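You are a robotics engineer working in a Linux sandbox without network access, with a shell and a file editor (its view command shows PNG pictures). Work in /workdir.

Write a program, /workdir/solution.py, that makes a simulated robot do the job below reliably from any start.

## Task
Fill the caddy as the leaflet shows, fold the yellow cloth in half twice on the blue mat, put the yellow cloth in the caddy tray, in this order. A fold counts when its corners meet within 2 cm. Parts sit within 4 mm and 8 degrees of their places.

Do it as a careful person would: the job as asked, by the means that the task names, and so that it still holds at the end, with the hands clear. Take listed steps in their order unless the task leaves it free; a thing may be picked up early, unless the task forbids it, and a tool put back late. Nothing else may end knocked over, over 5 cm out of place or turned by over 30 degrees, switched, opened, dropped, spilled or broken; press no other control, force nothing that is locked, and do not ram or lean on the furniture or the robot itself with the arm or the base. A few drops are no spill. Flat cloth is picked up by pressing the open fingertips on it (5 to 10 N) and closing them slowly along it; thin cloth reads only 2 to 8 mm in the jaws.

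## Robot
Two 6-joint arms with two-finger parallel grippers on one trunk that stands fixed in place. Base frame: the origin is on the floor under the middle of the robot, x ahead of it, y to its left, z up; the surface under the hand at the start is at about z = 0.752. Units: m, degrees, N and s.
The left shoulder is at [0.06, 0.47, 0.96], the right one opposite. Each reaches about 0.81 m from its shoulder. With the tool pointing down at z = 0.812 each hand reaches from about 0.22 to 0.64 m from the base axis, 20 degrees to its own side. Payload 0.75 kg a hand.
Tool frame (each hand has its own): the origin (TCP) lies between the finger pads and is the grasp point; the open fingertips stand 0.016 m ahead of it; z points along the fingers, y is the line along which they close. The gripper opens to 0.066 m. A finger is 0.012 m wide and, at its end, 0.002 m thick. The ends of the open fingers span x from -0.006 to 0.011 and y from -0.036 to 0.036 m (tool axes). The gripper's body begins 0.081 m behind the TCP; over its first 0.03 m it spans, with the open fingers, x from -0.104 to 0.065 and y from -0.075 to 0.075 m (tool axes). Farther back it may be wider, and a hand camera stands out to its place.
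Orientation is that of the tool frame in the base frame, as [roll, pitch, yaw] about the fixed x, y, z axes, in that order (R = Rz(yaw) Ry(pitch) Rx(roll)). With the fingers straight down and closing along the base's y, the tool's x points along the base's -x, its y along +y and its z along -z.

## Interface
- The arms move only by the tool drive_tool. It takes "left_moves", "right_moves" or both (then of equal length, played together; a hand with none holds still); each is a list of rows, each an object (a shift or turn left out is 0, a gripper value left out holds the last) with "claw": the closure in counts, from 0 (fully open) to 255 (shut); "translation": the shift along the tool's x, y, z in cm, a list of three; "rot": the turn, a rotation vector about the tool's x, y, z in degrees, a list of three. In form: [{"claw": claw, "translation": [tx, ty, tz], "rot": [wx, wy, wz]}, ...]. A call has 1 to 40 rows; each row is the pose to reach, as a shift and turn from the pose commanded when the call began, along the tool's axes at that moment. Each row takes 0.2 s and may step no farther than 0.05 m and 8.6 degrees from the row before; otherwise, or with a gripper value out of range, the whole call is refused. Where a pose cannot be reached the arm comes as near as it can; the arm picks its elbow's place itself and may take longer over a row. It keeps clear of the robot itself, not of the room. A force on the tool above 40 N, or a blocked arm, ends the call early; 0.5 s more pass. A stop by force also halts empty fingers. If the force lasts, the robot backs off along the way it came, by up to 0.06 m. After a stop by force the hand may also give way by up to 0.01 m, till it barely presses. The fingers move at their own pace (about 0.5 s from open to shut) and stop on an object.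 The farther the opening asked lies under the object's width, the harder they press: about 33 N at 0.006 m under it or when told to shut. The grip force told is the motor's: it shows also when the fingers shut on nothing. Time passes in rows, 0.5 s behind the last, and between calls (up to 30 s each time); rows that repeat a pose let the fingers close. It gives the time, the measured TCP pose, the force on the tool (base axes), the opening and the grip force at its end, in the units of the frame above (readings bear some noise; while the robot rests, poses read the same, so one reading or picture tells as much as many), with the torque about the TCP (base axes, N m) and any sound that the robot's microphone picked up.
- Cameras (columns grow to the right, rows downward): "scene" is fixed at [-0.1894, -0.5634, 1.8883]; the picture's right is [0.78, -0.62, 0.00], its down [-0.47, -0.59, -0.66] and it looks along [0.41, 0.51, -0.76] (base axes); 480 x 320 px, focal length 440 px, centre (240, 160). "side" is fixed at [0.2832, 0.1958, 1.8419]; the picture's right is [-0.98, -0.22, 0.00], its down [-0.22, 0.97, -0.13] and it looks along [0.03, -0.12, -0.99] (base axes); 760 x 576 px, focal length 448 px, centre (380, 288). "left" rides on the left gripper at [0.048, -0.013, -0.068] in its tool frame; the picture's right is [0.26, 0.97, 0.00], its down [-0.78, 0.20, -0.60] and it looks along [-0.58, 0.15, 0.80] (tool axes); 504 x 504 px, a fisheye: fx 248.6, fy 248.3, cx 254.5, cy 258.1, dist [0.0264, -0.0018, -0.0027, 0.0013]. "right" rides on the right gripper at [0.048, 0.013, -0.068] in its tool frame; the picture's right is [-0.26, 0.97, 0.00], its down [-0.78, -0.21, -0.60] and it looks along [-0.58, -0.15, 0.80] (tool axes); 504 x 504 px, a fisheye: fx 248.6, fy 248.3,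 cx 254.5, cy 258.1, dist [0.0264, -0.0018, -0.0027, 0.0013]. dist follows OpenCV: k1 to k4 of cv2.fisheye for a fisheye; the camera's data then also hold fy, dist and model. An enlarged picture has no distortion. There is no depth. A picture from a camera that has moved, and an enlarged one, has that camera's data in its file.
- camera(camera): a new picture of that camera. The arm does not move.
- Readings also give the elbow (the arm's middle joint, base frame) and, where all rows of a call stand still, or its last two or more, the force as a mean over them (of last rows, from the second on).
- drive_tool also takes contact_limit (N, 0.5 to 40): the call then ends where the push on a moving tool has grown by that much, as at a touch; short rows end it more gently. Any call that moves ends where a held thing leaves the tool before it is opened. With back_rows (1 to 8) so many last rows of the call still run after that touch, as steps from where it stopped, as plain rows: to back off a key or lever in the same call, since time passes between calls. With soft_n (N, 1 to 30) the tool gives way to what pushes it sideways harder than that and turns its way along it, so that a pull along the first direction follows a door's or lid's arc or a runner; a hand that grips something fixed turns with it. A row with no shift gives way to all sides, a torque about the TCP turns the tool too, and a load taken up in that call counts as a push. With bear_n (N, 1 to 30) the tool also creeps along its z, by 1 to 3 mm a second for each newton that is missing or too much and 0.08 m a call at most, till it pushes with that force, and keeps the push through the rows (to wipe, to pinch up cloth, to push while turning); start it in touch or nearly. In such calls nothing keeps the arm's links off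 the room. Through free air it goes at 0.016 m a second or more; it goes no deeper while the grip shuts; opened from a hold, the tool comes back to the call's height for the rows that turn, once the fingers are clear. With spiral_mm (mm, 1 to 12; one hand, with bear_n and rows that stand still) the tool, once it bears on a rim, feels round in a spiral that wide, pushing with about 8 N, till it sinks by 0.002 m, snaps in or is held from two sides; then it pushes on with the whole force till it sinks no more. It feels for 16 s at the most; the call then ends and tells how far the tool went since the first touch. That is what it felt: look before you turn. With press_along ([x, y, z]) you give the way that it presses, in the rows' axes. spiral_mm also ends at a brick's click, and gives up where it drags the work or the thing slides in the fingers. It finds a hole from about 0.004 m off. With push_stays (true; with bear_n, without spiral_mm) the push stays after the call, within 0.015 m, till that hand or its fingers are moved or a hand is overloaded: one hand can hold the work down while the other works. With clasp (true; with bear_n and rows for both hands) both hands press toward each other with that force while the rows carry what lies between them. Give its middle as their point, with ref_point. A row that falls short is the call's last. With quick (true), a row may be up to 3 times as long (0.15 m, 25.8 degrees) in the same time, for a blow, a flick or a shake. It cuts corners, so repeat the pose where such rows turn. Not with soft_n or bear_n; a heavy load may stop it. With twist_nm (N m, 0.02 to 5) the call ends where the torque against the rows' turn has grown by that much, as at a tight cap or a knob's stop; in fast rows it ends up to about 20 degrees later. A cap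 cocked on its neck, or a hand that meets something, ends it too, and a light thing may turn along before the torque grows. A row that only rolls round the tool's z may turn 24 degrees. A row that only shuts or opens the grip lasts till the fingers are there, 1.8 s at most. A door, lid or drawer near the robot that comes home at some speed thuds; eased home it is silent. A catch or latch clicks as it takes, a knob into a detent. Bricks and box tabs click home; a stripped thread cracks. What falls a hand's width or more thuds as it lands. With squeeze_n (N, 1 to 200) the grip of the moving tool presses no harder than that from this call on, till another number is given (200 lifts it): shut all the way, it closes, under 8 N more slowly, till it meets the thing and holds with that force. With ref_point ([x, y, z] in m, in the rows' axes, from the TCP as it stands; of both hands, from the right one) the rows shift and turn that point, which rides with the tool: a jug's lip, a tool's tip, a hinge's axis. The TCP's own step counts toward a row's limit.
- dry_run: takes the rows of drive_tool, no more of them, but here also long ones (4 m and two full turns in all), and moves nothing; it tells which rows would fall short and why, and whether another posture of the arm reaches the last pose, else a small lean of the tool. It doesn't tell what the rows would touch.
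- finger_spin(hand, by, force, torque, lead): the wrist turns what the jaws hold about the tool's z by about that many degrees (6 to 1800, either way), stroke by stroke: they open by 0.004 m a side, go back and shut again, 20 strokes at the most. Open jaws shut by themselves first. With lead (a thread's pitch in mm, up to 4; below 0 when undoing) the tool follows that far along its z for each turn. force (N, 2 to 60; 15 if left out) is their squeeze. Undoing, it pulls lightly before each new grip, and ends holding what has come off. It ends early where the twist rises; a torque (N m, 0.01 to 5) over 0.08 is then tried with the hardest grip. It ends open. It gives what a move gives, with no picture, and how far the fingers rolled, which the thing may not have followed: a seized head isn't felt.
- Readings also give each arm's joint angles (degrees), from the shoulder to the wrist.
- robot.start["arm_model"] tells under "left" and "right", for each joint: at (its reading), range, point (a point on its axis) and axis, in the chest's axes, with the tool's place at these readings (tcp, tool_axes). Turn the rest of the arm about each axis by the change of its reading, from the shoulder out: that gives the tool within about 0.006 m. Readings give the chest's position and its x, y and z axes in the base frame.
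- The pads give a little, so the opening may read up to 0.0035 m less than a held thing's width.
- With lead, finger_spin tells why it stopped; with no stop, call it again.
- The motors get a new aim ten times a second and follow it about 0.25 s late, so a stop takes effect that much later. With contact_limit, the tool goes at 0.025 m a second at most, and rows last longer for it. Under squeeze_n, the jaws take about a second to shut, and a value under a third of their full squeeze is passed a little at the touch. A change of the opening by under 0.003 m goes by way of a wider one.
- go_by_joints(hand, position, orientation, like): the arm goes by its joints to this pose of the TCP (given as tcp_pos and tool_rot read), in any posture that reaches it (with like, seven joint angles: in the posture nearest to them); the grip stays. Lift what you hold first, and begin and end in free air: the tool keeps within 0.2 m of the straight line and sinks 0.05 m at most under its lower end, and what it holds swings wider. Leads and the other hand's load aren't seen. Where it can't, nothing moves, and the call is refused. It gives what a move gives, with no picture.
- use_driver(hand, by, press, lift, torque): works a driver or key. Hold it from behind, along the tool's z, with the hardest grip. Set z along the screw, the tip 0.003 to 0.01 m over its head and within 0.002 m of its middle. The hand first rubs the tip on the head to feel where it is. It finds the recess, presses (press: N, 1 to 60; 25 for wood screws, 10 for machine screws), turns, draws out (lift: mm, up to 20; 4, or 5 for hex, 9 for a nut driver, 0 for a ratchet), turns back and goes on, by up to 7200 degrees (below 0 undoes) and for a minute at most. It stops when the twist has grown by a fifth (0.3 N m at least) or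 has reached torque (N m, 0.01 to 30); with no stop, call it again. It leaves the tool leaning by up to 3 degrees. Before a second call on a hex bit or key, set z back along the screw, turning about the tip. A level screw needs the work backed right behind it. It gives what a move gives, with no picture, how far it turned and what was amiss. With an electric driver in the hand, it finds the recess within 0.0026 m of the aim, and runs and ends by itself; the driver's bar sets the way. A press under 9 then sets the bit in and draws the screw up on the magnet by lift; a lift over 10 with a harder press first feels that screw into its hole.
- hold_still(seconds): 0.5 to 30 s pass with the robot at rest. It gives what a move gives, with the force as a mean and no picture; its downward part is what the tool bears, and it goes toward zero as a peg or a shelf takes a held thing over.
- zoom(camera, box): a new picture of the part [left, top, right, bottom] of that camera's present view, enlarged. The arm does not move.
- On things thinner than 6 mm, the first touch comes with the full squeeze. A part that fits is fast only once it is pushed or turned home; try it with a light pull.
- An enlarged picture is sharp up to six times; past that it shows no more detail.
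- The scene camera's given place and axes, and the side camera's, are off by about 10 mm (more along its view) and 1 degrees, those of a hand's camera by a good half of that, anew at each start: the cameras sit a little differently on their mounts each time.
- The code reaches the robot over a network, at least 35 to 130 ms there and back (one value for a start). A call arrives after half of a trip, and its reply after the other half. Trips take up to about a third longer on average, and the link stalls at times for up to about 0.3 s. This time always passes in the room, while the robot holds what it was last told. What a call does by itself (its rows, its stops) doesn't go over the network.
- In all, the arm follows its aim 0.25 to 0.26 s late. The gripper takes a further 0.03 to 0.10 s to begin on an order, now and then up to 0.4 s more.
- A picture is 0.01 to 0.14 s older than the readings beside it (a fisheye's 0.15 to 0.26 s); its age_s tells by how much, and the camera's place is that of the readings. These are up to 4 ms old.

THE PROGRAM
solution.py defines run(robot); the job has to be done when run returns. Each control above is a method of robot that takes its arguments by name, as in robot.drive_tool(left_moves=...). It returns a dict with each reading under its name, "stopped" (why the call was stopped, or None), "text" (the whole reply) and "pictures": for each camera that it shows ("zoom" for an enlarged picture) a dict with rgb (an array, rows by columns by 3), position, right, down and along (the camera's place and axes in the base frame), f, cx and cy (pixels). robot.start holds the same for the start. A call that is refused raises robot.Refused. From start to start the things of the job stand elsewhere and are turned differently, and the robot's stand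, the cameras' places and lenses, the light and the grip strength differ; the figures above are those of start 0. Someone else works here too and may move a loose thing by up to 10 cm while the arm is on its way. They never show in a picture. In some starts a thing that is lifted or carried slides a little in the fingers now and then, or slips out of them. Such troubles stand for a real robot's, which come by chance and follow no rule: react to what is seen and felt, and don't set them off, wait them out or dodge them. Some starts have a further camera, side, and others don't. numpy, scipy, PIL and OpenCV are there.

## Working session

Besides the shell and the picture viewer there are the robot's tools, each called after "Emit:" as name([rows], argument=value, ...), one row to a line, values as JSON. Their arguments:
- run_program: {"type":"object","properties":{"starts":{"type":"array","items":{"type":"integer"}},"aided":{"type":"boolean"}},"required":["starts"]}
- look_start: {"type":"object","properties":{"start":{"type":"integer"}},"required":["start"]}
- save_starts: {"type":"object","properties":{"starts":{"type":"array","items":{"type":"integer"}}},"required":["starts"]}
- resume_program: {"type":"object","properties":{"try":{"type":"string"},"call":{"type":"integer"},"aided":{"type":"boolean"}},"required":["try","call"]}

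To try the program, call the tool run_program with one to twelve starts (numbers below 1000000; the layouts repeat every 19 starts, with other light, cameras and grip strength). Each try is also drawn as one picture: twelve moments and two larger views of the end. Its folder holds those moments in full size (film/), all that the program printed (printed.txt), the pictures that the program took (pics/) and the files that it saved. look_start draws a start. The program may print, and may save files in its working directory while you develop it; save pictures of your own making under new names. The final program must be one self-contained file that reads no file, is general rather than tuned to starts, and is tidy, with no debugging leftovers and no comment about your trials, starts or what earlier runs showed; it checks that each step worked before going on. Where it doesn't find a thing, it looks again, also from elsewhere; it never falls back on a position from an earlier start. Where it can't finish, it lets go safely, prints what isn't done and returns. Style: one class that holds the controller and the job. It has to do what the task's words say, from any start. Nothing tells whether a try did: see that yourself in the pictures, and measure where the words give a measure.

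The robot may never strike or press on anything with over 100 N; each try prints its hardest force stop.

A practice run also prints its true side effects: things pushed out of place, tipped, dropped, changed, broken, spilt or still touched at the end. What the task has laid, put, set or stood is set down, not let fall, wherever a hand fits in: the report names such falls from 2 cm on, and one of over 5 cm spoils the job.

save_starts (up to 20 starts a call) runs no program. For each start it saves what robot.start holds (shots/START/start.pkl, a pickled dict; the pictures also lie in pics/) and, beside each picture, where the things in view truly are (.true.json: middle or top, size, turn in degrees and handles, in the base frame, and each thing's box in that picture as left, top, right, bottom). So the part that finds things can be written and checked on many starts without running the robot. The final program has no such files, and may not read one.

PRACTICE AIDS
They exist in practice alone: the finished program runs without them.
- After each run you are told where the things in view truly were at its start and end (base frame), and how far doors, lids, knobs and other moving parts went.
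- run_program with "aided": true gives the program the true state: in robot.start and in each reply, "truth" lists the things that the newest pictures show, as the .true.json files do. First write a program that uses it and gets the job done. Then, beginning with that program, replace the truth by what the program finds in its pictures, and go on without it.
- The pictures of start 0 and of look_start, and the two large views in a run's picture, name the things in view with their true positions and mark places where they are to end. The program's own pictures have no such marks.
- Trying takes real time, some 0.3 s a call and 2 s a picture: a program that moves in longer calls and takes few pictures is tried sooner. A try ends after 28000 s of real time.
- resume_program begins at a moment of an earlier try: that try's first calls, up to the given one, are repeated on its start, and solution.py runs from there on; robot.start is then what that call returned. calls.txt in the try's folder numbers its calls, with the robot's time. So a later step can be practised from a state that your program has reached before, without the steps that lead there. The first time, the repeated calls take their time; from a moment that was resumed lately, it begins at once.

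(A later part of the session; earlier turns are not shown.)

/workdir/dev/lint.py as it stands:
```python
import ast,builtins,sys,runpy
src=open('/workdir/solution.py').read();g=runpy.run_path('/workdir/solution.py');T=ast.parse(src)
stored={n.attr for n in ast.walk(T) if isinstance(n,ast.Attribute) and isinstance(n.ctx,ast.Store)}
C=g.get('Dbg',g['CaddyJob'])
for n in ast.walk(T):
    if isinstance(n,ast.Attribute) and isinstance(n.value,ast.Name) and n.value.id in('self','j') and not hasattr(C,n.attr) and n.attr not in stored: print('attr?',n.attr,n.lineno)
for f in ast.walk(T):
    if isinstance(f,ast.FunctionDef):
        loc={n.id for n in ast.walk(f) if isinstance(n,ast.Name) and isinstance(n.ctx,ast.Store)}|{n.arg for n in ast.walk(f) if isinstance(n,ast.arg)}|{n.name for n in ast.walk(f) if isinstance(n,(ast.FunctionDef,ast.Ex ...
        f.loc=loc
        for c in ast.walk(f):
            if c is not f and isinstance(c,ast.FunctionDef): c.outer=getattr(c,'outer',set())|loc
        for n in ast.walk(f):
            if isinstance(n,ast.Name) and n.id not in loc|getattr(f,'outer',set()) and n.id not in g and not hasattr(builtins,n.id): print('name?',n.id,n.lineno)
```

```bash
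cd /workdir && ls && ls src dev && cat dev/dbg.py && cat dev/e27.py && cat dev/cl4.py && cat dev/build.sh && wc -l src/*.py
```

```text
__pycache__
dev
old
pics
runs
shots
solution.py
src
start0
v
dev:
a1.py
a10.py
a11.py
a12.py
a13.py
a14.py
a15.py
a16.py
a17.py
a18.py
a2.py
a3.py
a4.py
a5.py
a6.py
a7.py
a8.py
a9.py
b1.py
b2.py
build.sh
cl.py
cl2.py
cl3.py
cl4.py
core0.py
dbg.py
e1.py
e10.py
e11.py
e12.py
e13.py
e14.py
e15.py
e16.py
e17.py
e18.py
e19.py
e2.py
e20.py
e21.py
e22.py
e23.py
e24.py
e25.py
e26.py
e27.py
e3.py
e4.py
e5.py
e6.py
e7.py
e8.py
e9.py
ed.py
geo.py
kin.py
lib.py
lint.py
mock.py
mock2.py
mont.py
o.sh
t.py
v.py
w.py

src:
a_head.py
b_geo.py
c_shapes.py
d_arm.py
e_setup.py
f_cloth.py
g_items.py
h_spread.py
i_fold.py

import pickle, os, time, traceback
np.set_printoptions(precision=4, suppress=True, linewidth=200)
OUT = open('out.txt', 'w')
def say(*a): print(*a, file=OUT, flush=True)
def mm(v): return np.round(np.asarray(v) * 1000, 1)
class Dbg(CaddyJob):
    n = 0; pics = []; truth = None
    def snap(self, camera, box=None):
        p = super().snap(camera, box)
        p['q'] = self.arm[camera].q.copy() if camera in HANDS else None
        p['n'] = len(self.pics); p['t'] = self.now['time_s']; self.pics.append(p)
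        return p
    def take(self, reply):
        super().take(reply)
        if reply.get('truth'): self.truth = {**(self.truth or {}), **{t['name']: t for t in reply['truth']}}
        if reply.get('stopped'): say('   stopped', reply['time_s'], reply['stopped'][:90])
    def drive(self, paths, *a, **o):
        ok = super().drive(paths, *a, **o)
        for h, P in paths.items():
            miss = np.linalg.norm(self.true_pose(h, P[-1])[0] - self.pose(h)[0])
            if ok and miss > 0.03: say('   MISS', h, mm(miss), self.now['text'][:160].replace('\n', ' '))
        return ok
    def learn_pose(self, p):
        a = self.pose(p['camera']); super().learn_pose(p); b = self.pose(p['camera'])
        if p['edge_fit'] < 0.8 or np.linalg.norm(b[0] - a[0]) > 0.003: say('   look', p['n'], p['camera'], 'fit %.2f sur %.1f' % (p['edge_fit'], p.get('surprise', 0)), 'd', mm(b[0] - a[0]), np.degrees(turn_of(b[1] @ a[1].T)).round(2))
    def origin(self): return at(self.truth['blue mat']['top'], 0)
    def show(self, h, tag=''):
        r = self.now; say(tag, 't', r['time_s'], h, mm(self.pose(h)[0]), 'F', r[h + '_force'], 'gap', r[h + '_finger_gap'], r[h + '_gripper_force'])
    def top(self, c=(0, 0), half=0.27, cam='side', z=0.76):
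        cam = cam if cam in self.fixed else 'scene'; p = self.fixed[cam]; P = at(c, z); P = self.to_mat[0].T @ (P - self.to_mat[1])
        d = P - p['position']; z = d @ p['along']; u = p['f'] * (d @ p['right']) / z + p['cx']; v = p['f'] * (d @ p['down']) / z + p['cy']; k = p['f'] * half / z
        H, W = p['rgb'].shape[:2]
        return self.snap(cam, [max(0, u - k), max(0, v - k), min(W, u + k), min(H, v + k)])
    def checkpoint(self, name):
        self.take(self.robot.hold_still(seconds=0.5))
        d = {k: v for k, v in self.__dict__.items() if k not in ('robot', 'now')}
        d.pop('last_fit', 0); pickle.dump(d, open(f'ck_{name}.pkl', 'wb')); say('CHECKPOINT', name, self.now['time_s'])
    @classmethod
    def begin(cls, robot, ck=None):
        if robot.start['time_s'] > 0:
            import glob
            for f in sorted(glob.glob('/workdir/runs/*/out.txt')):
                for l in open(f):
                    w = l.split()
                    if w[:1] == ['CHECKPOINT'] and abs(float(w[2]) - robot.start['time_s']) < 0.051:
                        g = os.path.dirname(f) + f'/ck_{w[1]}.pkl'; d = pickle.load(open(g, 'rb')); k = cls.__new__(cls); k.__dict__.update(d)
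                        if all(np.abs(d['arm'][h].q - np.radians(robot.start[h + '_joint angles'])[JOINTS]).max() < 0.01 for h in HANDS): ck = g
            say('FROM', ck)
        if ck is None:
            j = cls(robot); j.fixed = {k: v for k, v in robot.start['pictures'].items() if k not in HANDS}; return j
        j = cls.__new__(cls); j.__dict__.update(pickle.load(open(ck, 'rb'))); j.robot = robot; j.take(robot.start)
        j.placed = [i for i in ITEMS if i.name in [o.name for o in j.placed]]
        for h in HANDS:
            if not hasattr(j.arm[h], 'view'): j.arm[h].view = dict(rgb=np.zeros((504, 504, 3), np.uint8), f=248.6, fy=248.3, cx=254.5, cy=258.1, dist=[0.0264, -0.0018, -0.0027, 0.0013], model='fisheye')
        return j
    def dump(self):
        pickle.dump(dict(pics=[{k: v for k, v in p.items() if k not in ('image', 'labels', 'known')} for p in self.pics], arm=self.arm, to_mat=self.to_mat, truth=self.truth), open('log.pkl', 'wb'))
def run(robot):
    j = Dbg.begin(robot, globals().get('CK'))
    try: experiment(j)
    except Exception: say(traceback.format_exc()); print('EXC')
    j.dump()
NAMES=dict(zip([i.name for i in ITEMS],['screen mist bottle','dusting brush','swab box','lens pen','dropper bottle']))
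def traced(name,fmt=None):
    base=getattr(CaddyJob,name)
    def f(self,*a,**k):
        r=base(self,*a,**k);say('%6.1f'%self.now['time_s'],name,*[getattr(x,'name',x) for x in a if isinstance(x,(str,SimpleNamespace))],'->',fmt(self,r,*a) if fmt else r,'p%d'%(len(self.pics)-1));return r
    setattr(Dbg,name,f)
def true_of(j,item):
    t=(j.truth or {}).get(NAMES[item.name]);return None if t is None else np.array(t['centre'])-j.origin()
def f_grasp(j,r,h,item):
    if r is None: return 'LOST gap %.4f'%j.gap(h)
    p=r;pose=p['known'][0][1];sc=j.last_fit[1][0] if j.last_fit[0] is p else -1;p['fit']=(item.name,pose);t=true_of(j,item)
    return 'sc %.2f gap %.1f foot %s tilt %s'%(sc,j.gap(h)*1000,mm(j.grasp[0]),np.degrees(j.grasp[1][:2,2]).round(1))+('' if t is None else ' err %s T%s'%(mm(pose[0]+pose[1][:,2]*item.height/2-t),j.truth[NAMES[item.name]]['tilt']))
Dbg.last_fit=(None,)
traced('in_socket');traced('next_step',lambda j,r,it:(r[0],r[1] and mm(r[1][0]).round().tolist(),'from',mm(j.seen[it.name][0]).round().tolist(),'up' if is_upright(j.seen[it.name]) else 'LYING'))
traced('enter_socket',lambda j,r,it:r is not None)
traced('check_grasp',f_grasp)
traced('pick',lambda j,r,h,it,g:(r,mm(j.pose(h)[0]).round().tolist(),round(heading(j.pose(h)[1][:,1])-90),mm(j.grasp[0]).tolist() if r else None,j.gap(h)))
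for n in('survey',): traced(n)
traced('insert',lambda j,r,it:(r,round(float(getattr(j,'caddy_score',0)),2),mm(j.socket(it)[0]).tolist()))
traced('locate_caddy',lambda j,r:(mm(j.caddy[0]).tolist(),round(heading(j.caddy[1][:,0]),2)))
traced('let_go',lambda j,r,h,it:mm(compose(j.at_release,j.grasp)[0]).tolist() if j.grasp else None)
_lg=Dbg.let_go
def lg(j,h,*a): j.at_release=j.pose(h);return _lg(j,h,*a)
Dbg.let_go=lg
import re
def print(*a): say('ERR',*[str(x)[:200] for x in a])
CaddyJob.grip=0.0;CaddyJob.stack={1:(0.0027,3),2:(0.0054,13),4:(0.009,28)};CaddyJob.fold_sweep=0;CaddyJob.fold_way=0.0725;CaddyJob.stow_way=0.0725;CaddyJob.attempts=8
traced('scoop',lambda j,r,h,xy,u,*a:(r,mm(xy).round().tolist(),round(heading(u)),'tilt',int(np.degrees(np.arccos(-j.pose(h)[1][2,2]))),j.gap(h),j.now[h+'_gripper_force']))
traced('stretch',lambda j,r,*a:(int(mm(r)),int(mm(j.span()))));traced('hanging_length',lambda j,r,*a:int(mm(r)))
traced('fold_once',lambda j,r,*a:(r,[(mm(t[0]).round().tolist(),int(t[2])) for t in j.trailing]))
traced('folded',lambda j,r,*a:(r is not None,mm(j.measured[0]).round().tolist(),float(mm(j.measured[1]))))
traced('fetch')
def after(name):
    base=getattr(Dbg,name)
    def f(j,*a,**k):
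        r=base(j,*a,**k);cl(j,tag=name);return r
    setattr(Dbg,name,f)
for n in('draw_out','spread','fold_once','fold_again','stow','put_cloth_down'): after(n)
_fo=Dbg.folded
def fo(j,p,rim,folds):
    r=_fo(j,p,rim,folds);j.close_up(p['camera'],at(rim.mean(0),MAT_TOP),0.2/folds+0.01);return r
Dbg.folded=fo
_do=Dbg.draw_out
def do(j,*a):
    g=j.grip;j.grip=0.0005
    try: return _do(j,*a)
    finally: j.grip=g
Dbg.draw_out=do
def variants(j):
    m=re.search(r'start(\d+)',os.getcwd());n=int(m.group(1)) if m else int(abs(j.fixed['scene']['position'][0])*1e4)
    j.grip=[0,0.0005][n%2];j.fold_sweep=[0,0.015][n//2%2];j.fold_way=[0.0725,0.056][(n+n//2+n//4)%2];j.stack={1:(0.0027,3),2:(0.0054,13),4:[(0.009,28),(0.008,20),(0.011,35)][n%3]}
    say('VARIANT',n,os.getcwd(),j.grip,j.fold_sweep,j.fold_way,j.stack[4])
def experiment(j):
    if not j.placed:
        j.get_ready();j.fill_caddy();j.park(*HANDS);j.checkpoint('filled');j.dump();os.rename('log.pkl','items.pkl');del j.pics[:]
    variants(j);cl(j,tag='start');j.fold_and_stow();j.park(*HANDS);cl(j,tag='end')
_fc=Dbg.find_cloth
def fc(j,*a):
    j.t0=getattr(j,'t0',j.now['time_s'])
    if j.now['time_s']-j.t0>340 and not (a and a[0]<0.35): raise TimeoutError
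    return _fc(j,*a)
Dbg.find_cloth=fc
def cl(j,c=(0.0,0.06),half=0.28,tag='',keep=False):
    j.top(c,half)
    if not keep: j.pics.pop()
    if not j.truth: return
    c=j.truth['yellow cloth'];C=np.array(c['own_corners'])-j.origin();D=np.linalg.norm(C[:,None]-C,axis=-1)
    say('  cloth',tag,mm(C).round().astype(int).tolist(),'d',mm(D[np.triu_indices(4,1)]).round().astype(int).tolist(),c['lies_open'],c['top_z']);return C

#!/bin/bash
# usage: build.sh experiment.py ...
cd /workdir; cat $(ls src/*.py | grep -v z_run) dev/dbg.py "$@" > solution.py; mkdir -p /tmp/chk; cd /tmp/chk; python3 -c "import runpy;runpy.run_path('/workdir/solution.py');print('LOAD OK')"
python3 /workdir/dev/lint.py
   36 src/a_head.py
  182 src/b_geo.py
  295 src/c_shapes.py
  311 src/d_arm.py
   50 src/e_setup.py
  119 src/f_cloth.py
  324 src/g_items.py
  142 src/h_spread.py
  110 src/i_fold.py
 1569 total
```

```bash
cd /workdir && cat src/a_head.py src/b_geo.py
```

```text
"""Fill the cleaning caddy, fold the yellow cloth twice on the mat and put it in the tray.

All positions are in the mat's frame: the origin lies under the middle of the mat, x points away
from the robot, y to its left and z is the height above the floor. The hand cameras see the mat's
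edges, and from them each arm learns how its true pose differs from its readings.
"""
from types import SimpleNamespace

import cv2
import numpy as np
from scipy import ndimage
from scipy.optimize import least_squares
from scipy.spatial.transform import Rotation

HANDS = ("left", "right")
SIDE = {"left": 1, "right": -1}
JOINTS = [0, 1, 3, 4, 5, 6]
UP = np.array([0.0, 0.0, 1.0])

TABLE_TOP, MAT_TOP, MAT_HALF, MAT_ROUND = 0.750, 0.752, 0.184, 0.0155
CLOTH_SIDE, CORNER_SPAN, FOLD_Y = 0.29, 0.272, 0.015
FULL_GAP, TIP_AHEAD, TIP_CORNER = 0.066, 0.016, 0.0058
WRIST_BEHIND, WRIST_REACH, ARM_LENGTH, ELBOW_OFFSET = 0.2, 0.575, 0.606, 0.197

# The middle of a hand camera's free view, in the tool's axes.
SIGHT = np.array([-0.2, 0.0, 1.0])

# Stiffness of each joint in N m per radian, and half the band in which it sticks.
STIFFNESS = np.array([43, 265, 227, 10.4, 37, 10.4])
FRICTION = np.radians([0.22, 0.62, 0.38, 0.10, 0.08, 0.22])

# Prior of an arm's pose error: joint zeros, base shift and tilt, tool shift and tilt, outward shift.
ERROR_MEAN = np.r_[np.zeros(8), -0.002, np.zeros(4), -0.002, 0, 0, -0.0023]
ERROR_SPREAD = np.r_[np.radians([3, 0.3, 0.7, 2.2, 1.3, 2.2]), 0.025, 0.025, 0.003, np.radians([0.3, 0.3]),
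                     0.002, 0.002, 0.0012, np.radians([0.4, 0.4]), 0.0008]


def rot(vector):
    return cv2.Rodrigues(np.asarray(vector, float))[0]


def turn_of(matrix):
    return Rotation.from_matrix(matrix).as_rotvec()


def unit(vector):
    return vector / (np.linalg.norm(vector, axis=-1, keepdims=True) + 1e-12)


def heading(vector):
    return np.degrees(np.arctan2(vector[1], vector[0]))


def along(degrees):
    return np.array([np.cos(np.radians(degrees)), np.sin(np.radians(degrees))])


def wrap(degrees, period=360):
    return (degrees + period / 2) % period - period / 2


def at(xy, z):
    return np.array([xy[0], xy[1], z])


def frame(yaw=0.0, tilt=0.0, toward=None):
    """Tool axes: fingers down, the camera looking along yaw, then leaned towards a heading."""
    lean = np.radians(tilt) * at(along((yaw if toward is None else toward) - 90), 0)
    return rot(lean) @ rot(UP * np.radians(yaw)) @ np.diag([-1.0, 1.0, -1.0])


def claw(gap):
    return int(round(255 * np.clip(1 - gap / FULL_GAP, 0, 1)))


def box_distance(xy, half, radius):
    """Signed distance from the outline of a rectangle with rounded corners."""
    q = np.abs(xy) - (np.asarray(half) - radius)
    return np.linalg.norm(np.maximum(q, 0), axis=-1) + np.minimum(q.max(-1), 0) - radius


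def lens(picture, angle):
    k = picture["dist"]
    return 1 + k[0] * angle ** 2 + k[1] * angle ** 4 + k[2] * angle ** 6 + k[3] * angle ** 8


def project(picture, points):
    """Pixel indices (column, row) of points."""
    x, y, z = np.moveaxis((np.asarray(points) - picture["eye"]) @ picture["axes"], -1, 0)
    if picture.get("model") == "fisheye":
        radius = np.hypot(x, y) + 1e-12
        angle = np.arctan2(radius, z)
        bounded = np.minimum(angle, 1.4)
        scale = angle * lens(picture, bounded) / radius
    else:
        scale = 1 / np.maximum(z, 1e-3)
    return np.stack([picture["f"] * x * scale + picture["cx"],
                     picture.get("fy", picture["f"]) * y * scale + picture["cy"]], -1) - 0.5


def rays(picture, pixels):
    """Unit directions through pixel indices."""
    pixels = np.asarray(pixels, float) + 0.5
    x = (pixels[..., 0] - picture["cx"]) / picture["f"]
    y = (pixels[..., 1] - picture["cy"]) / picture.get("fy", picture["f"])
    radius = np.hypot(x, y) + 1e-12
    angle = np.arctan(radius)
    if picture.get("model") == "fisheye":
        for _ in range(5):
            angle = radius / lens(picture, angle)
    sine = np.sin(angle) / radius
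    return np.stack([x * sine, y * sine, np.cos(angle)], -1) @ picture["axes"].T


def on_plane(picture, pixels, z):
    """Where the rays through pixels meet a level plane."""
    way = rays(picture, pixels)
    return picture["eye"][:2] + way[..., :2] * (z - picture["eye"][2]) / np.minimum(way[..., 2:], -0.02)


def sample(image, pixels):
    """Bilinear samples of an image, zero outside of it."""
    flat = np.asarray(pixels, np.float32).reshape(-1, 2)
    padded = np.resize(flat, (-(-len(flat) // 1024), 1024, 2))
    values = cv2.remap(image, padded, None, cv2.INTER_LINEAR)
    return values.reshape(-1, *image.shape[2:])[:len(flat)].reshape(*pixels.shape[:-1], *image.shape[2:])


def blobs(mask, least):
    """The connected parts of a mask that have some size, the largest first."""
    _, labels, stats, _ = cv2.connectedComponentsWithStats(mask.astype(np.uint8))
    return [labels == k for k in 1 + np.argsort(-stats[1:, 4]) if stats[k, 4] >= least]


def opened(mask, size=3):
    return cv2.morphologyEx(mask.astype(np.uint8), cv2.MORPH_OPEN, np.ones((size, size), np.uint8)) > 0


def outline(mask):
    """Boundary pixels of a mask and the outward normals there."""
    found = cv2.findContours(mask.astype(np.uint8), cv2.RETR_LIST, cv2.CHAIN_APPROX_NONE)[0]
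    if not found:
        return np.zeros((0, 2)), np.zeros((0, 2))
    pixels = np.concatenate([c[:, 0] for c in found])
    rows, columns = np.gradient(cv2.GaussianBlur(mask.astype(np.float32), (0, 0), 2))
    return pixels.astype(float), -unit(np.stack([columns, rows], -1)[pixels[:, 1], pixels[:, 0]])


def mat_mask(image):
    """The blue mat: the largest blue patch and all others of the same tint."""
    total = image.sum(2) + 10
    parts = blobs(opened(((image[..., 2] - image[..., 0]) / total > 0.15) & (total > 80)), 150)
    tints = [unit(np.median(image[part], 0)) for part in parts]
    return sum((p for p, t in zip(parts, tints) if np.abs(t - tints[0]).max() < 0.045),
               np.zeros(total.shape)) > 0


def mat_edge(image):
    """Sub-pixel points where the mat borders on the bare table."""
    mask = mat_mask(image)
    if not mask.any():
        return np.zeros((0, 2))
    pixels, normals = outline(mask)
    steps = np.arange(-4, 5.01, 0.5)
    colours = sample(image, pixels[:, None] + steps[:, None] * normals[:, None])
    inner, outer = colours[:, 0], colours[:, -1]
    good = ((outer[:, 0] - outer[:, 2] > 0.02 * outer.sum(1)) & (outer[:, 0] > 1.5 * inner[:, 0])
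            & (outer[:, 2] > 0.5 * outer[:, 0])
            & (np.abs(unit(inner) - unit(np.median(image[mask], 0))).max(1) < 0.06))
    blue = (colours[..., 2] - colours[..., 0])[good]
    share = np.clip((blue - blue[:, -1:]) / (blue[:, :1] - blue[:, -1:] + 1e-6), 0, 1)
    return pixels[good] + (steps[0] + (share[:, 1:] + share[:, :-1]).sum(1) / 4)[:, None] * normals[good]


def cloth_mask(image):
    red, green, blue = np.moveaxis(image, -1, 0)
    return opened((blue < 0.58 * green) & (green > 0.68 * red) & (green < 1.1 * red) & (green > 22))


def cloth_outline(picture, z=MAT_TOP + 0.002):
    """Where the cloth's outline in a picture lies, taken to be at one height."""
    parts = blobs(cloth_mask(picture["image"]), 200)
    rim = on_plane(picture, outline(sum(parts, np.zeros(picture["rgb"].shape[:2])))[0], z)
    return rim[(rim[:, 0] < 0.27) & (np.abs(rim) < 0.6).all(1)]


def on_cloth(picture, xy, z=MAT_TOP + 0.002):
    """Whether a picture shows cloth at each of some points."""
    points = np.concatenate([xy, np.full((*xy.shape[:-1], 1), z)], -1)
    return sample(cloth_mask(picture["image"]).astype(np.float32), project(picture, points)) > 0.5


def disc(radius, step=0.001):
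    grid = np.stack(np.meshgrid(*[np.arange(-radius, radius + step / 2, step)] * 2), -1).reshape(-1, 2)
    return grid[np.linalg.norm(grid, axis=1) <= radius]


def tip_near(picture, xy, away, radius=0.07):
    """The cloth's farthest tip in some direction round a place: where it is, the way into the cloth, and its angle."""
    rim = cloth_outline(picture)
    rim = rim[np.linalg.norm(rim - xy, axis=1) < radius]
    if not len(rim):
        raise RuntimeError("the cloth is not where it was")
    tip, around = rim[np.argmax(rim @ away)], disc(0.035)
    covered = on_cloth(picture, tip + around)
    return tip, unit(around[covered].sum(0)), 360 * covered.mean()


def four_corners(rim):
    """The corners of an outline that is roughly a rectangle: near left, near right, far right and far left."""
    turn = wrap(cv2.minAreaRect(rim.astype(np.float32))[2], 90)
    return np.array([rim[np.argmax(rim @ along(turn + way))] for way in (135, -135, -45, 45)])


def misshape(rim, corners):
    """How far an outline strays from the straight sides between its corners."""
    return np.percentile([abs(cv2.pointPolygonTest(corners.astype(np.float32), (float(x), float(y)), True))
                          for x, y in rim[::3]], 97)
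```

```bash
cd /workdir && cat src/d_arm.py src/e_setup.py
```

```text
class CaddyJob:
    """The controller of the two arms and the job that it does with them."""

    def __init__(self, robot):
        self.robot = robot
        self.now = robot.start
        self.to_mat = (np.eye(3), np.zeros(3))
        self.arm = {hand: self.new_arm(hand) for hand in HANDS}
        self.seen, self.placed, self.caddy, self.grasp = {}, [], None, None
        self.heap, self.cloth_at = np.zeros((0, 3)), np.array([0.05, 0.3])
        self.take(robot.start)

    # Arm model

    def new_arm(self, hand):
        model, chest = self.now["arm_model"][hand], np.array(self.now["chest position"])
        position, axes = self.reading(hand)
        camera = self.now["pictures"][hand]
        eye = axes.T @ (camera["position"] - position)
        angles = np.radians(model["at"])[JOINTS]
        return SimpleNamespace(
            zero=angles, axes=unit(np.array(model["axis"])[JOINTS]),
            points=np.array(model["point"])[JOINTS] + chest, tcp=np.array(model["tcp"]) + chest,
            frame=Rotation.from_matrix(np.transpose(model["tool_axes"])).as_matrix(),
            limits=np.radians(model["range"])[JOINTS], q=angles, slack=np.zeros(6),
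            error=ERROR_MEAN.copy(), doubt=np.diag(ERROR_SPREAD ** 2),
            view=camera, gain=np.float32(1), eye_read=eye, eye=eye, eye_axes=axes.T @ self.camera_axes(camera))

    @staticmethod
    def camera_axes(picture):
        return Rotation.from_matrix(np.stack([picture[k] for k in ("right", "down", "along")], 1)).as_matrix()

    def reading(self, hand):
        axes = Rotation.from_euler("xyz", self.now[hand + "_tool_rot"], degrees=True).as_matrix()
        return np.array(self.now[hand + "_tcp_pos"]), axes

    def forward(self, hand, q):
        """Tool position, axes and Jacobian in the base frame, as the motors would read them."""
        arm = self.arm[hand]
        turn, shift = np.eye(3), np.zeros(3)
        axes, points = np.zeros((6, 3)), np.zeros((6, 3))
        for k in range(6):
            axes[k], points[k] = turn @ arm.axes[k], turn @ arm.points[k] + shift
            step = rot(axes[k] * (q[k] - arm.zero[k]))
            turn, shift = step @ turn, step @ (shift - points[k]) + points[k]
        position = turn @ arm.tcp + shift
        return position, turn @ arm.frame, np.r_[np.cross(axes, position - points).T, axes.T]

    def expected(self, hand, q):
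        """Pose without errors in the mat's frame, its Jacobian, and how the error terms move it."""
        position, axes, jacobian = self.forward(hand, q)
        turn, shift = self.to_mat
        lever, axes, none = turn @ (position - self.arm[hand].points[1]), turn @ axes, np.zeros((3, 3))
        jacobian = np.r_[turn @ jacobian[:3], turn @ jacobian[3:]]
        terms = np.c_[jacobian, np.r_[np.eye(3), none], np.r_[np.cross(np.eye(3), lever).T, np.eye(3)][:, :2],
                      np.r_[axes, none], np.r_[none, axes][:, :2],
                      np.r_[unit((lever - WRIST_BEHIND * axes[:, 2])[:2]), np.zeros(4)]]
        return turn @ position + shift, axes, jacobian, terms

    def true_pose(self, hand, q):
        position, axes, jacobian, terms = self.expected(hand, q)
        twist = terms @ self.arm[hand].error
        return position + twist[:3], rot(twist[3:]) @ axes, jacobian

    def pose(self, hand):
        """Best knowledge of where the tool truly is."""
        return self.true_pose(hand, self.arm[hand].q)[:2]

    @staticmethod
    def solve(model, position, axes, q):
        """Joint angles at which a model takes a pose, and by how much it misses."""
        for _ in range(25):
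            here, held, jacobian = model(q)
            miss = np.r_[position - here, turn_of(axes @ held.T)]
            if np.abs(miss).max() < 3e-5:
                break
            q = q + np.clip(np.linalg.solve(jacobian.T @ jacobian + 1e-5 * np.eye(6), jacobian.T @ miss), -0.4, 0.4)
        return q, np.abs(miss).max()

    def shoulder(self, hand):
        return self.to_mat[0] @ self.arm[hand].points[1] + self.to_mat[1] + self.arm[hand].error[6:9]

    def outward(self, hand, point):
        """Heading from the shoulder to a point."""
        return heading(point[:2] - self.shoulder(hand)[:2])

    def lean(self, hand, point, toward=None, most=60):
        """The least tilt towards a heading with which the tool reaches a point, or None."""
        toward = self.outward(hand, point) if toward is None else toward
        for tilt in range(0, most + 1):
            if np.linalg.norm(point - WRIST_BEHIND * frame(toward, tilt)[:, 2] - self.shoulder(hand)) < WRIST_REACH:
                return tilt
        return None

    def note(self, hand, position, axes, guess):
        """Follow a new reading of the tool's pose."""
        self.arm[hand].q = self.solve(lambda q: self.forward(hand, q), position, axes, guess)[0]

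    def take(self, reply):
        self.now = reply
        for hand in HANDS:
            self.note(hand, *self.reading(hand), np.radians(reply[hand + "_joint angles"])[JOINTS])

    def gap(self, hand):
        return self.now[hand + "_finger_gap"]

    # Motion

    def aim(self, hand, q, slack):
        """The pose to command so that the joints come to rest at q against sag and friction."""
        position, axes, _ = self.forward(hand, q)
        stretch = np.linalg.norm((position - 0.12 * axes[:, 2] - self.arm[hand].points[1])[:2]) - 0.45
        sag = np.radians([0, -1.1 - 3.5 * stretch, -0.3, 0, -0.2, 0])
        return self.forward(hand, q + sag + slack)[:2]

    def joint_path(self, hand, poses, q=None):
        """Joint angles for each of a row of true poses."""
        arm = self.arm[hand]
        path = [arm.q if q is None else q]
        for position, axes in poses:
            q, miss = self.solve(lambda angles: self.true_pose(hand, angles), position, axes, path[-1])
            if miss > 0.002 or (q < arm.limits[:, 0] + 0.02).any() or (q > arm.limits[:, 1] - 0.02).any():
                raise RuntimeError(f"the {hand} hand cannot reach {np.round(position, 3)}")
            path.append(q)
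        return path[1:]

    def spaced(self, paths, pace):
        """Poses along straight lines through the hands' way points, one per row, eased at the ends."""
        points = {hand: [self.pose(hand)] + list(path) for hand, path in paths.items()}
        costs = np.max([[max(np.linalg.norm(b[0] - a[0]) / pace,
                             np.degrees(np.linalg.norm(turn_of(b[1] @ a[1].T))) / min(6.5, 220 * pace), 1e-6)
                         for a, b in zip(path, path[1:])] for path in points.values()], 0)
        weights = np.ones(int(costs.sum()) + 2)
        weights[[0, -1]] = 0.5
        marks = np.interp(np.cumsum(weights) / weights.sum() * costs.sum(), np.r_[0, np.cumsum(costs)],
                          np.arange(len(costs) + 1))
        result = {hand: [] for hand in paths}
        for hand, path in points.items():
            for mark in marks:
                k = min(int(mark), len(costs) - 1)
                (a, first), (b, second), share = path[k], path[k + 1], mark - k
                result[hand].append((a + share * (b - a), rot(share * turn_of(second @ first.T)) @ first))
        return result

    def drive(self, paths, gaps=None, pushes=None, **options):
        """One call through rows of joint angles, openings and downward pushes; tells if it ran to its end."""
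        plans, moves = {}, {}
        for hand, path in paths.items():
            arm = self.arm[hand]
            origin, axes = self.aim(hand, arm.q, arm.slack)
            slack, rows = np.clip(arm.slack, -FRICTION, FRICTION), []
            for k, (before, q) in enumerate(zip([arm.q] + path, path)):
                slack = np.clip(slack + 8 * (q - before), -FRICTION, FRICTION)
                load = 0 if pushes is None else -pushes[k] * self.forward(hand, q)[2][2] / STIFFNESS
                position, turned = self.aim(hand, q, slack + load)
                rows.append({"translation": (100 * axes.T @ (position - origin)).tolist(),
                             "rot": np.degrees(turn_of(axes.T @ turned)).tolist()})
                if gaps is not None:
                    rows[-1]["claw"] = claw(gaps[k])
            plans[hand], moves[hand + "_moves"] = (arm.q, path[-1], slack + load), rows
        self.take(self.robot.drive_tool(**moves, **options))
        short = self.now["stopped"] or any(np.linalg.norm(self.true_pose(hand, path[-1])[0] - self.pose(hand)[0]) > 0.03
                                           for hand, path in paths.items())
        for hand, (before, goal, slack) in plans.items():
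            arm = self.arm[hand]
            sliding = np.abs(arm.q - before) > np.radians(0.15)
            if short:
                arm.slack = np.clip(slack, -FRICTION, FRICTION)
            elif pushes is not None:
                arm.slack = goal + slack - arm.q
            else:
                arm.slack = np.where(sliding, slack, np.clip(goal + slack - arm.q, -FRICTION, FRICTION))
        return not short

    def play(self, paths, rest=0, gap=None, **options):
        """Drive through joint paths of any length, then rest for some rows."""
        paths = {hand: path + path[-1:] * rest for hand, path in paths.items()}
        return all(self.drive({hand: path[first:first + 40] for hand, path in paths.items()},
                              None if gap is None else [gap] * 40, **options)
                   for first in range(0, len(next(iter(paths.values()))), 40))

    def follow(self, paths, pace=0.035, **options):
        """Move one or both hands straight through way points; pace is the length of a row."""
        return self.play({hand: self.joint_path(hand, poses) for hand, poses in self.spaced(paths, pace).items()},
                         **options)

    def posture(self, hand, position, axes):
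        """Joint angles for a pose with the forearm unrolled, the wrist bent up or down as needed."""
        wrist = position - WRIST_BEHIND * axes[:, 2] - self.shoulder(hand)
        span = min(np.linalg.norm(wrist), 0.6)
        rise, bend = np.arcsin(wrist[2] / np.linalg.norm(wrist)), np.arccos(span / ARM_LENGTH)
        pitch = np.arctan2(axes[2, 2], axes[:2, 2] @ unit(wrist[:2]))
        guess = np.array([np.radians(heading(wrist)) * self.arm[hand].axes[0, 2],
                          np.pi / 2 - ELBOW_OFFSET - rise - bend, 2 * bend + ELBOW_OFFSET, 0, rise - bend - pitch, 0])
        return self.joint_path(hand, [(position, axes)], guess)[0]

    def move(self, hand, position, axes=None, **options):
        return self.follow({hand: [(position, self.pose(hand)[1] if axes is None else axes)]}, **options)

    def settle(self, goals, within=0.001, tries=3):
        """Correct what friction has left between the hands and their goals."""
        for _ in range(tries):
            off = {hand: [goal] for hand, goal in goals.items()
                   if np.linalg.norm(self.pose(hand)[0] - goal[0]) > within
                   or np.linalg.norm(turn_of(self.pose(hand)[1] @ goal[1].T)) > 10 * within}
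            if not off:
                return
            self.follow(off, pace=0.01, rest=1)

    def jaws(self, hands, gap, rows=1, **options):
        """Take the fingers to an opening over so many rows, with the arms still."""
        moves = {hand + "_moves": [{"claw": claw(g)} for g in np.linspace(self.gap(hand), gap, rows + 1)[1:]]
                 for hand in hands}
        self.take(self.robot.drive_tool(**moves, **options))

    # Seeing

    def snap(self, camera, box=None):
        if box is None:
            picture = dict(self.robot.camera(camera=camera)["pictures"][camera])
        else:
            picture = dict(self.robot.zoom(camera=camera, box=[int(round(b)) for b in box])["pictures"]["zoom"])
        picture.update(image=cv2.GaussianBlur(picture["rgb"].astype(np.float32), (0, 0), 0.8), camera=camera,
                       eye=np.array(picture["position"]), axes=self.camera_axes(picture))
        if camera in HANDS:
            arm = self.arm[camera]
            axes = picture["axes"] @ arm.eye_axes.T
            self.note(camera, picture["eye"] - axes @ arm.eye_read, axes, arm.q)
            picture["image"] *= arm.gain
            picture.update(gap=self.gap(camera), labels=colour_labels(picture["image"]))
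            self.place_eye(picture, *self.pose(camera))
        return picture

    def place_eye(self, picture, position, axes):
        arm = self.arm[picture["camera"]]
        picture.update(eye=position + axes @ arm.eye, axes=axes @ arm.eye_axes, tool=(position, axes))

    def look(self, hand, box=None):
        """A picture from a hand whose pose has been corrected by the mat's edges in it."""
        picture = self.snap(hand, box)
        self.learn_pose(picture)
        return picture

    def learn_pose(self, picture):
        """Kalman update of an arm's pose error from the mat's edges."""
        hand, edge = picture["camera"], mat_edge(picture["image"])
        arm = self.arm[hand]
        picture["edge_fit"] = 0.0
        if len(edge) < 60:
            return
        edge = edge[::len(edge) // 250 + 1]
        position, axes, _, terms = self.expected(hand, arm.q)
        prior = terms @ arm.error
        spread = terms @ arm.doubt @ terms.T + np.diag([3e-4] * 3 + [1e-3] * 3) ** 2
        root = np.linalg.cholesky(spread)
        seen = rays(picture, edge) @ picture["axes"]

        def misfit(x):
            twist = prior + root @ x
            self.place_eye(picture, position + twist[:3], rot(twist[3:]) @ axes)
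            way = seen @ picture["axes"].T
            steep = np.maximum(-way[:, 2], 0.05)
            reach = (picture["eye"][2] - MAT_TOP) / steep
            off = box_distance(picture["eye"][:2] + way[:, :2] * reach[:, None], MAT_HALF, MAT_ROUND)
            return off / reach * np.sqrt(steep) * 250

        x, weight = np.zeros(6), np.sqrt(12 / len(edge)) / 0.15
        for scale in (30, 8, 2, 0.6):
            def residuals(y):
                off = misfit(y)
                return np.r_[weight * np.sign(off) * scale * np.sqrt(np.log1p((off / scale) ** 2)), y]
            fit = least_squares(residuals, x, method="lm", max_nfev=120)
            x = fit.x
        picture["edge_fit"] = np.mean(np.abs(misfit(x)) < 0.8)
        picture["surprise"] = np.linalg.norm(x)
        if picture["edge_fit"] < 0.6 or picture["surprise"] > 9:
            picture["edge_fit"] = 0.0
            misfit(np.zeros(6))
            return
        gain = arm.doubt @ terms.T @ np.linalg.inv(spread)
        left_over = root @ np.linalg.inv(fit.jac.T @ fit.jac) @ root.T
        arm.error = arm.error + gain @ root @ x
        arm.doubt = arm.doubt - gain @ (spread - left_over) @ gain.T

    def learn_eye(self, hand):
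        """Find the hand camera's true place from the two fingertips as seen against the mat."""
        arm = self.arm[hand]
        picture = self.snap(hand, [105, 100, 405, 400])
        image = picture["image"]
        mat = np.median(image[mat_mask(image)], 0)
        dark = opened((image[..., 2] < 0.66 * mat[2]) & (image[..., 2] - image[..., 0] < 0.45 * (mat[2] - mat[0]))
                      & (image[..., 0] < image[..., 2] + 6))
        rows, columns = np.nonzero(sum(blobs(dark, 4000), np.zeros(dark.shape)))
        way = rays(picture, np.c_[columns, rows]) @ picture["tool"][1]
        slope = way[:, :2] / way[:, 2:]
        ahead = np.array([TIP_CORNER, 0, TIP_AHEAD]) - arm.eye_read
        across = slope[:, 1] - ahead[1] / ahead[2]
        tips = []
        for side in (-1, 1):
            near = slope[(side * across > 0) & (slope[:, 0] < -0.15)]
            if not len(near):
                return False
            tips.append(near[np.argmax(near[:, 0] - side * near[:, 1])])
        depth = (self.gap(hand) + 0.0002) / (tips[1][1] - tips[0][1])
        eye = np.array([TIP_CORNER, 0, TIP_AHEAD]) - depth * np.r_[np.mean(tips, 0), 1]
        if np.linalg.norm(eye - arm.eye_read) > 0.035 or abs(tips[1][0] - tips[0][0]) > 0.04:
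            return False
        arm.eye = eye
        return True

    # Getting ready

    def locate_mat(self, picture):
        """Put the origin at the middle of the mat, roughly, as a picture shows it."""
        mask = mat_mask(picture["image"])
        if mask.sum() < 600:
            return False
        xy = on_plane(picture, outline(mask)[0], MAT_TOP)
        middle, size, angle = cv2.minAreaRect(xy.astype(np.float32))
        if min(size) < 1.4 * MAT_HALF or max(size) > 2.7 * MAT_HALF:
            return False
        turn = rot(-UP * np.radians(wrap(angle, 90)))
        self.to_mat = (turn @ self.to_mat[0], turn @ (self.to_mat[1] - at(middle, 0)))
        return True

    def park_pose(self, hand):
        return at(self.shoulder(hand)[:2] + [0.3, -0.08 * SIDE[hand]], 1.03), frame(-15 * SIDE[hand])

    def park(self, *hands):
        """Take hands up and back to their own sides."""
        self.follow({hand: [self.within_reach(hand, raised(self.pose(hand), max(0.93 - self.pose(hand)[0][2], 0))),
                            self.park_pose(hand)] for hand in hands})

    def get_ready(self):
        """Find the mat and calibrate both hands over it."""
        self.park(*HANDS)
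        fixed = [name for name in ("side", "scene") if name in self.robot.start["pictures"]]
        if not any(self.locate_mat(self.snap(name)) for name in fixed):
            for hand in HANDS:
                self.move(hand, at(self.shoulder(hand)[:2] + [0.33, -0.33 * SIDE[hand]], 1.06), frame(), rest=2)
                found = self.locate_mat(self.snap(hand))
                self.park(hand)
                if found:
                    break
            else:
                raise RuntimeError("the blue mat was not found")
        for hand in ("right", "left"):
            side = SIDE[hand]
            for x, y, z, yaw in ((-0.09, -0.04, 0.93, 0), (-0.06, 0, 0.91, -20), (-0.1, 0.03, 0.92, -40)):
                spot = np.array([x, y if hand == "right" else y + 0.06, z])
                self.move(hand, spot, frame(side * yaw, self.lean(hand, spot), self.outward(hand, spot)), rest=2)
                if self.learn_eye(hand):
                    break
            else:
                raise RuntimeError(f"the {hand} fingertips were not found in the hand's camera")
            image = self.look(hand)["image"]
            self.arm[hand].gain = MAT_COLOUR / np.median(image[mat_mask(image)], 0)
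            if hand == "right":
                self.park(hand)
```

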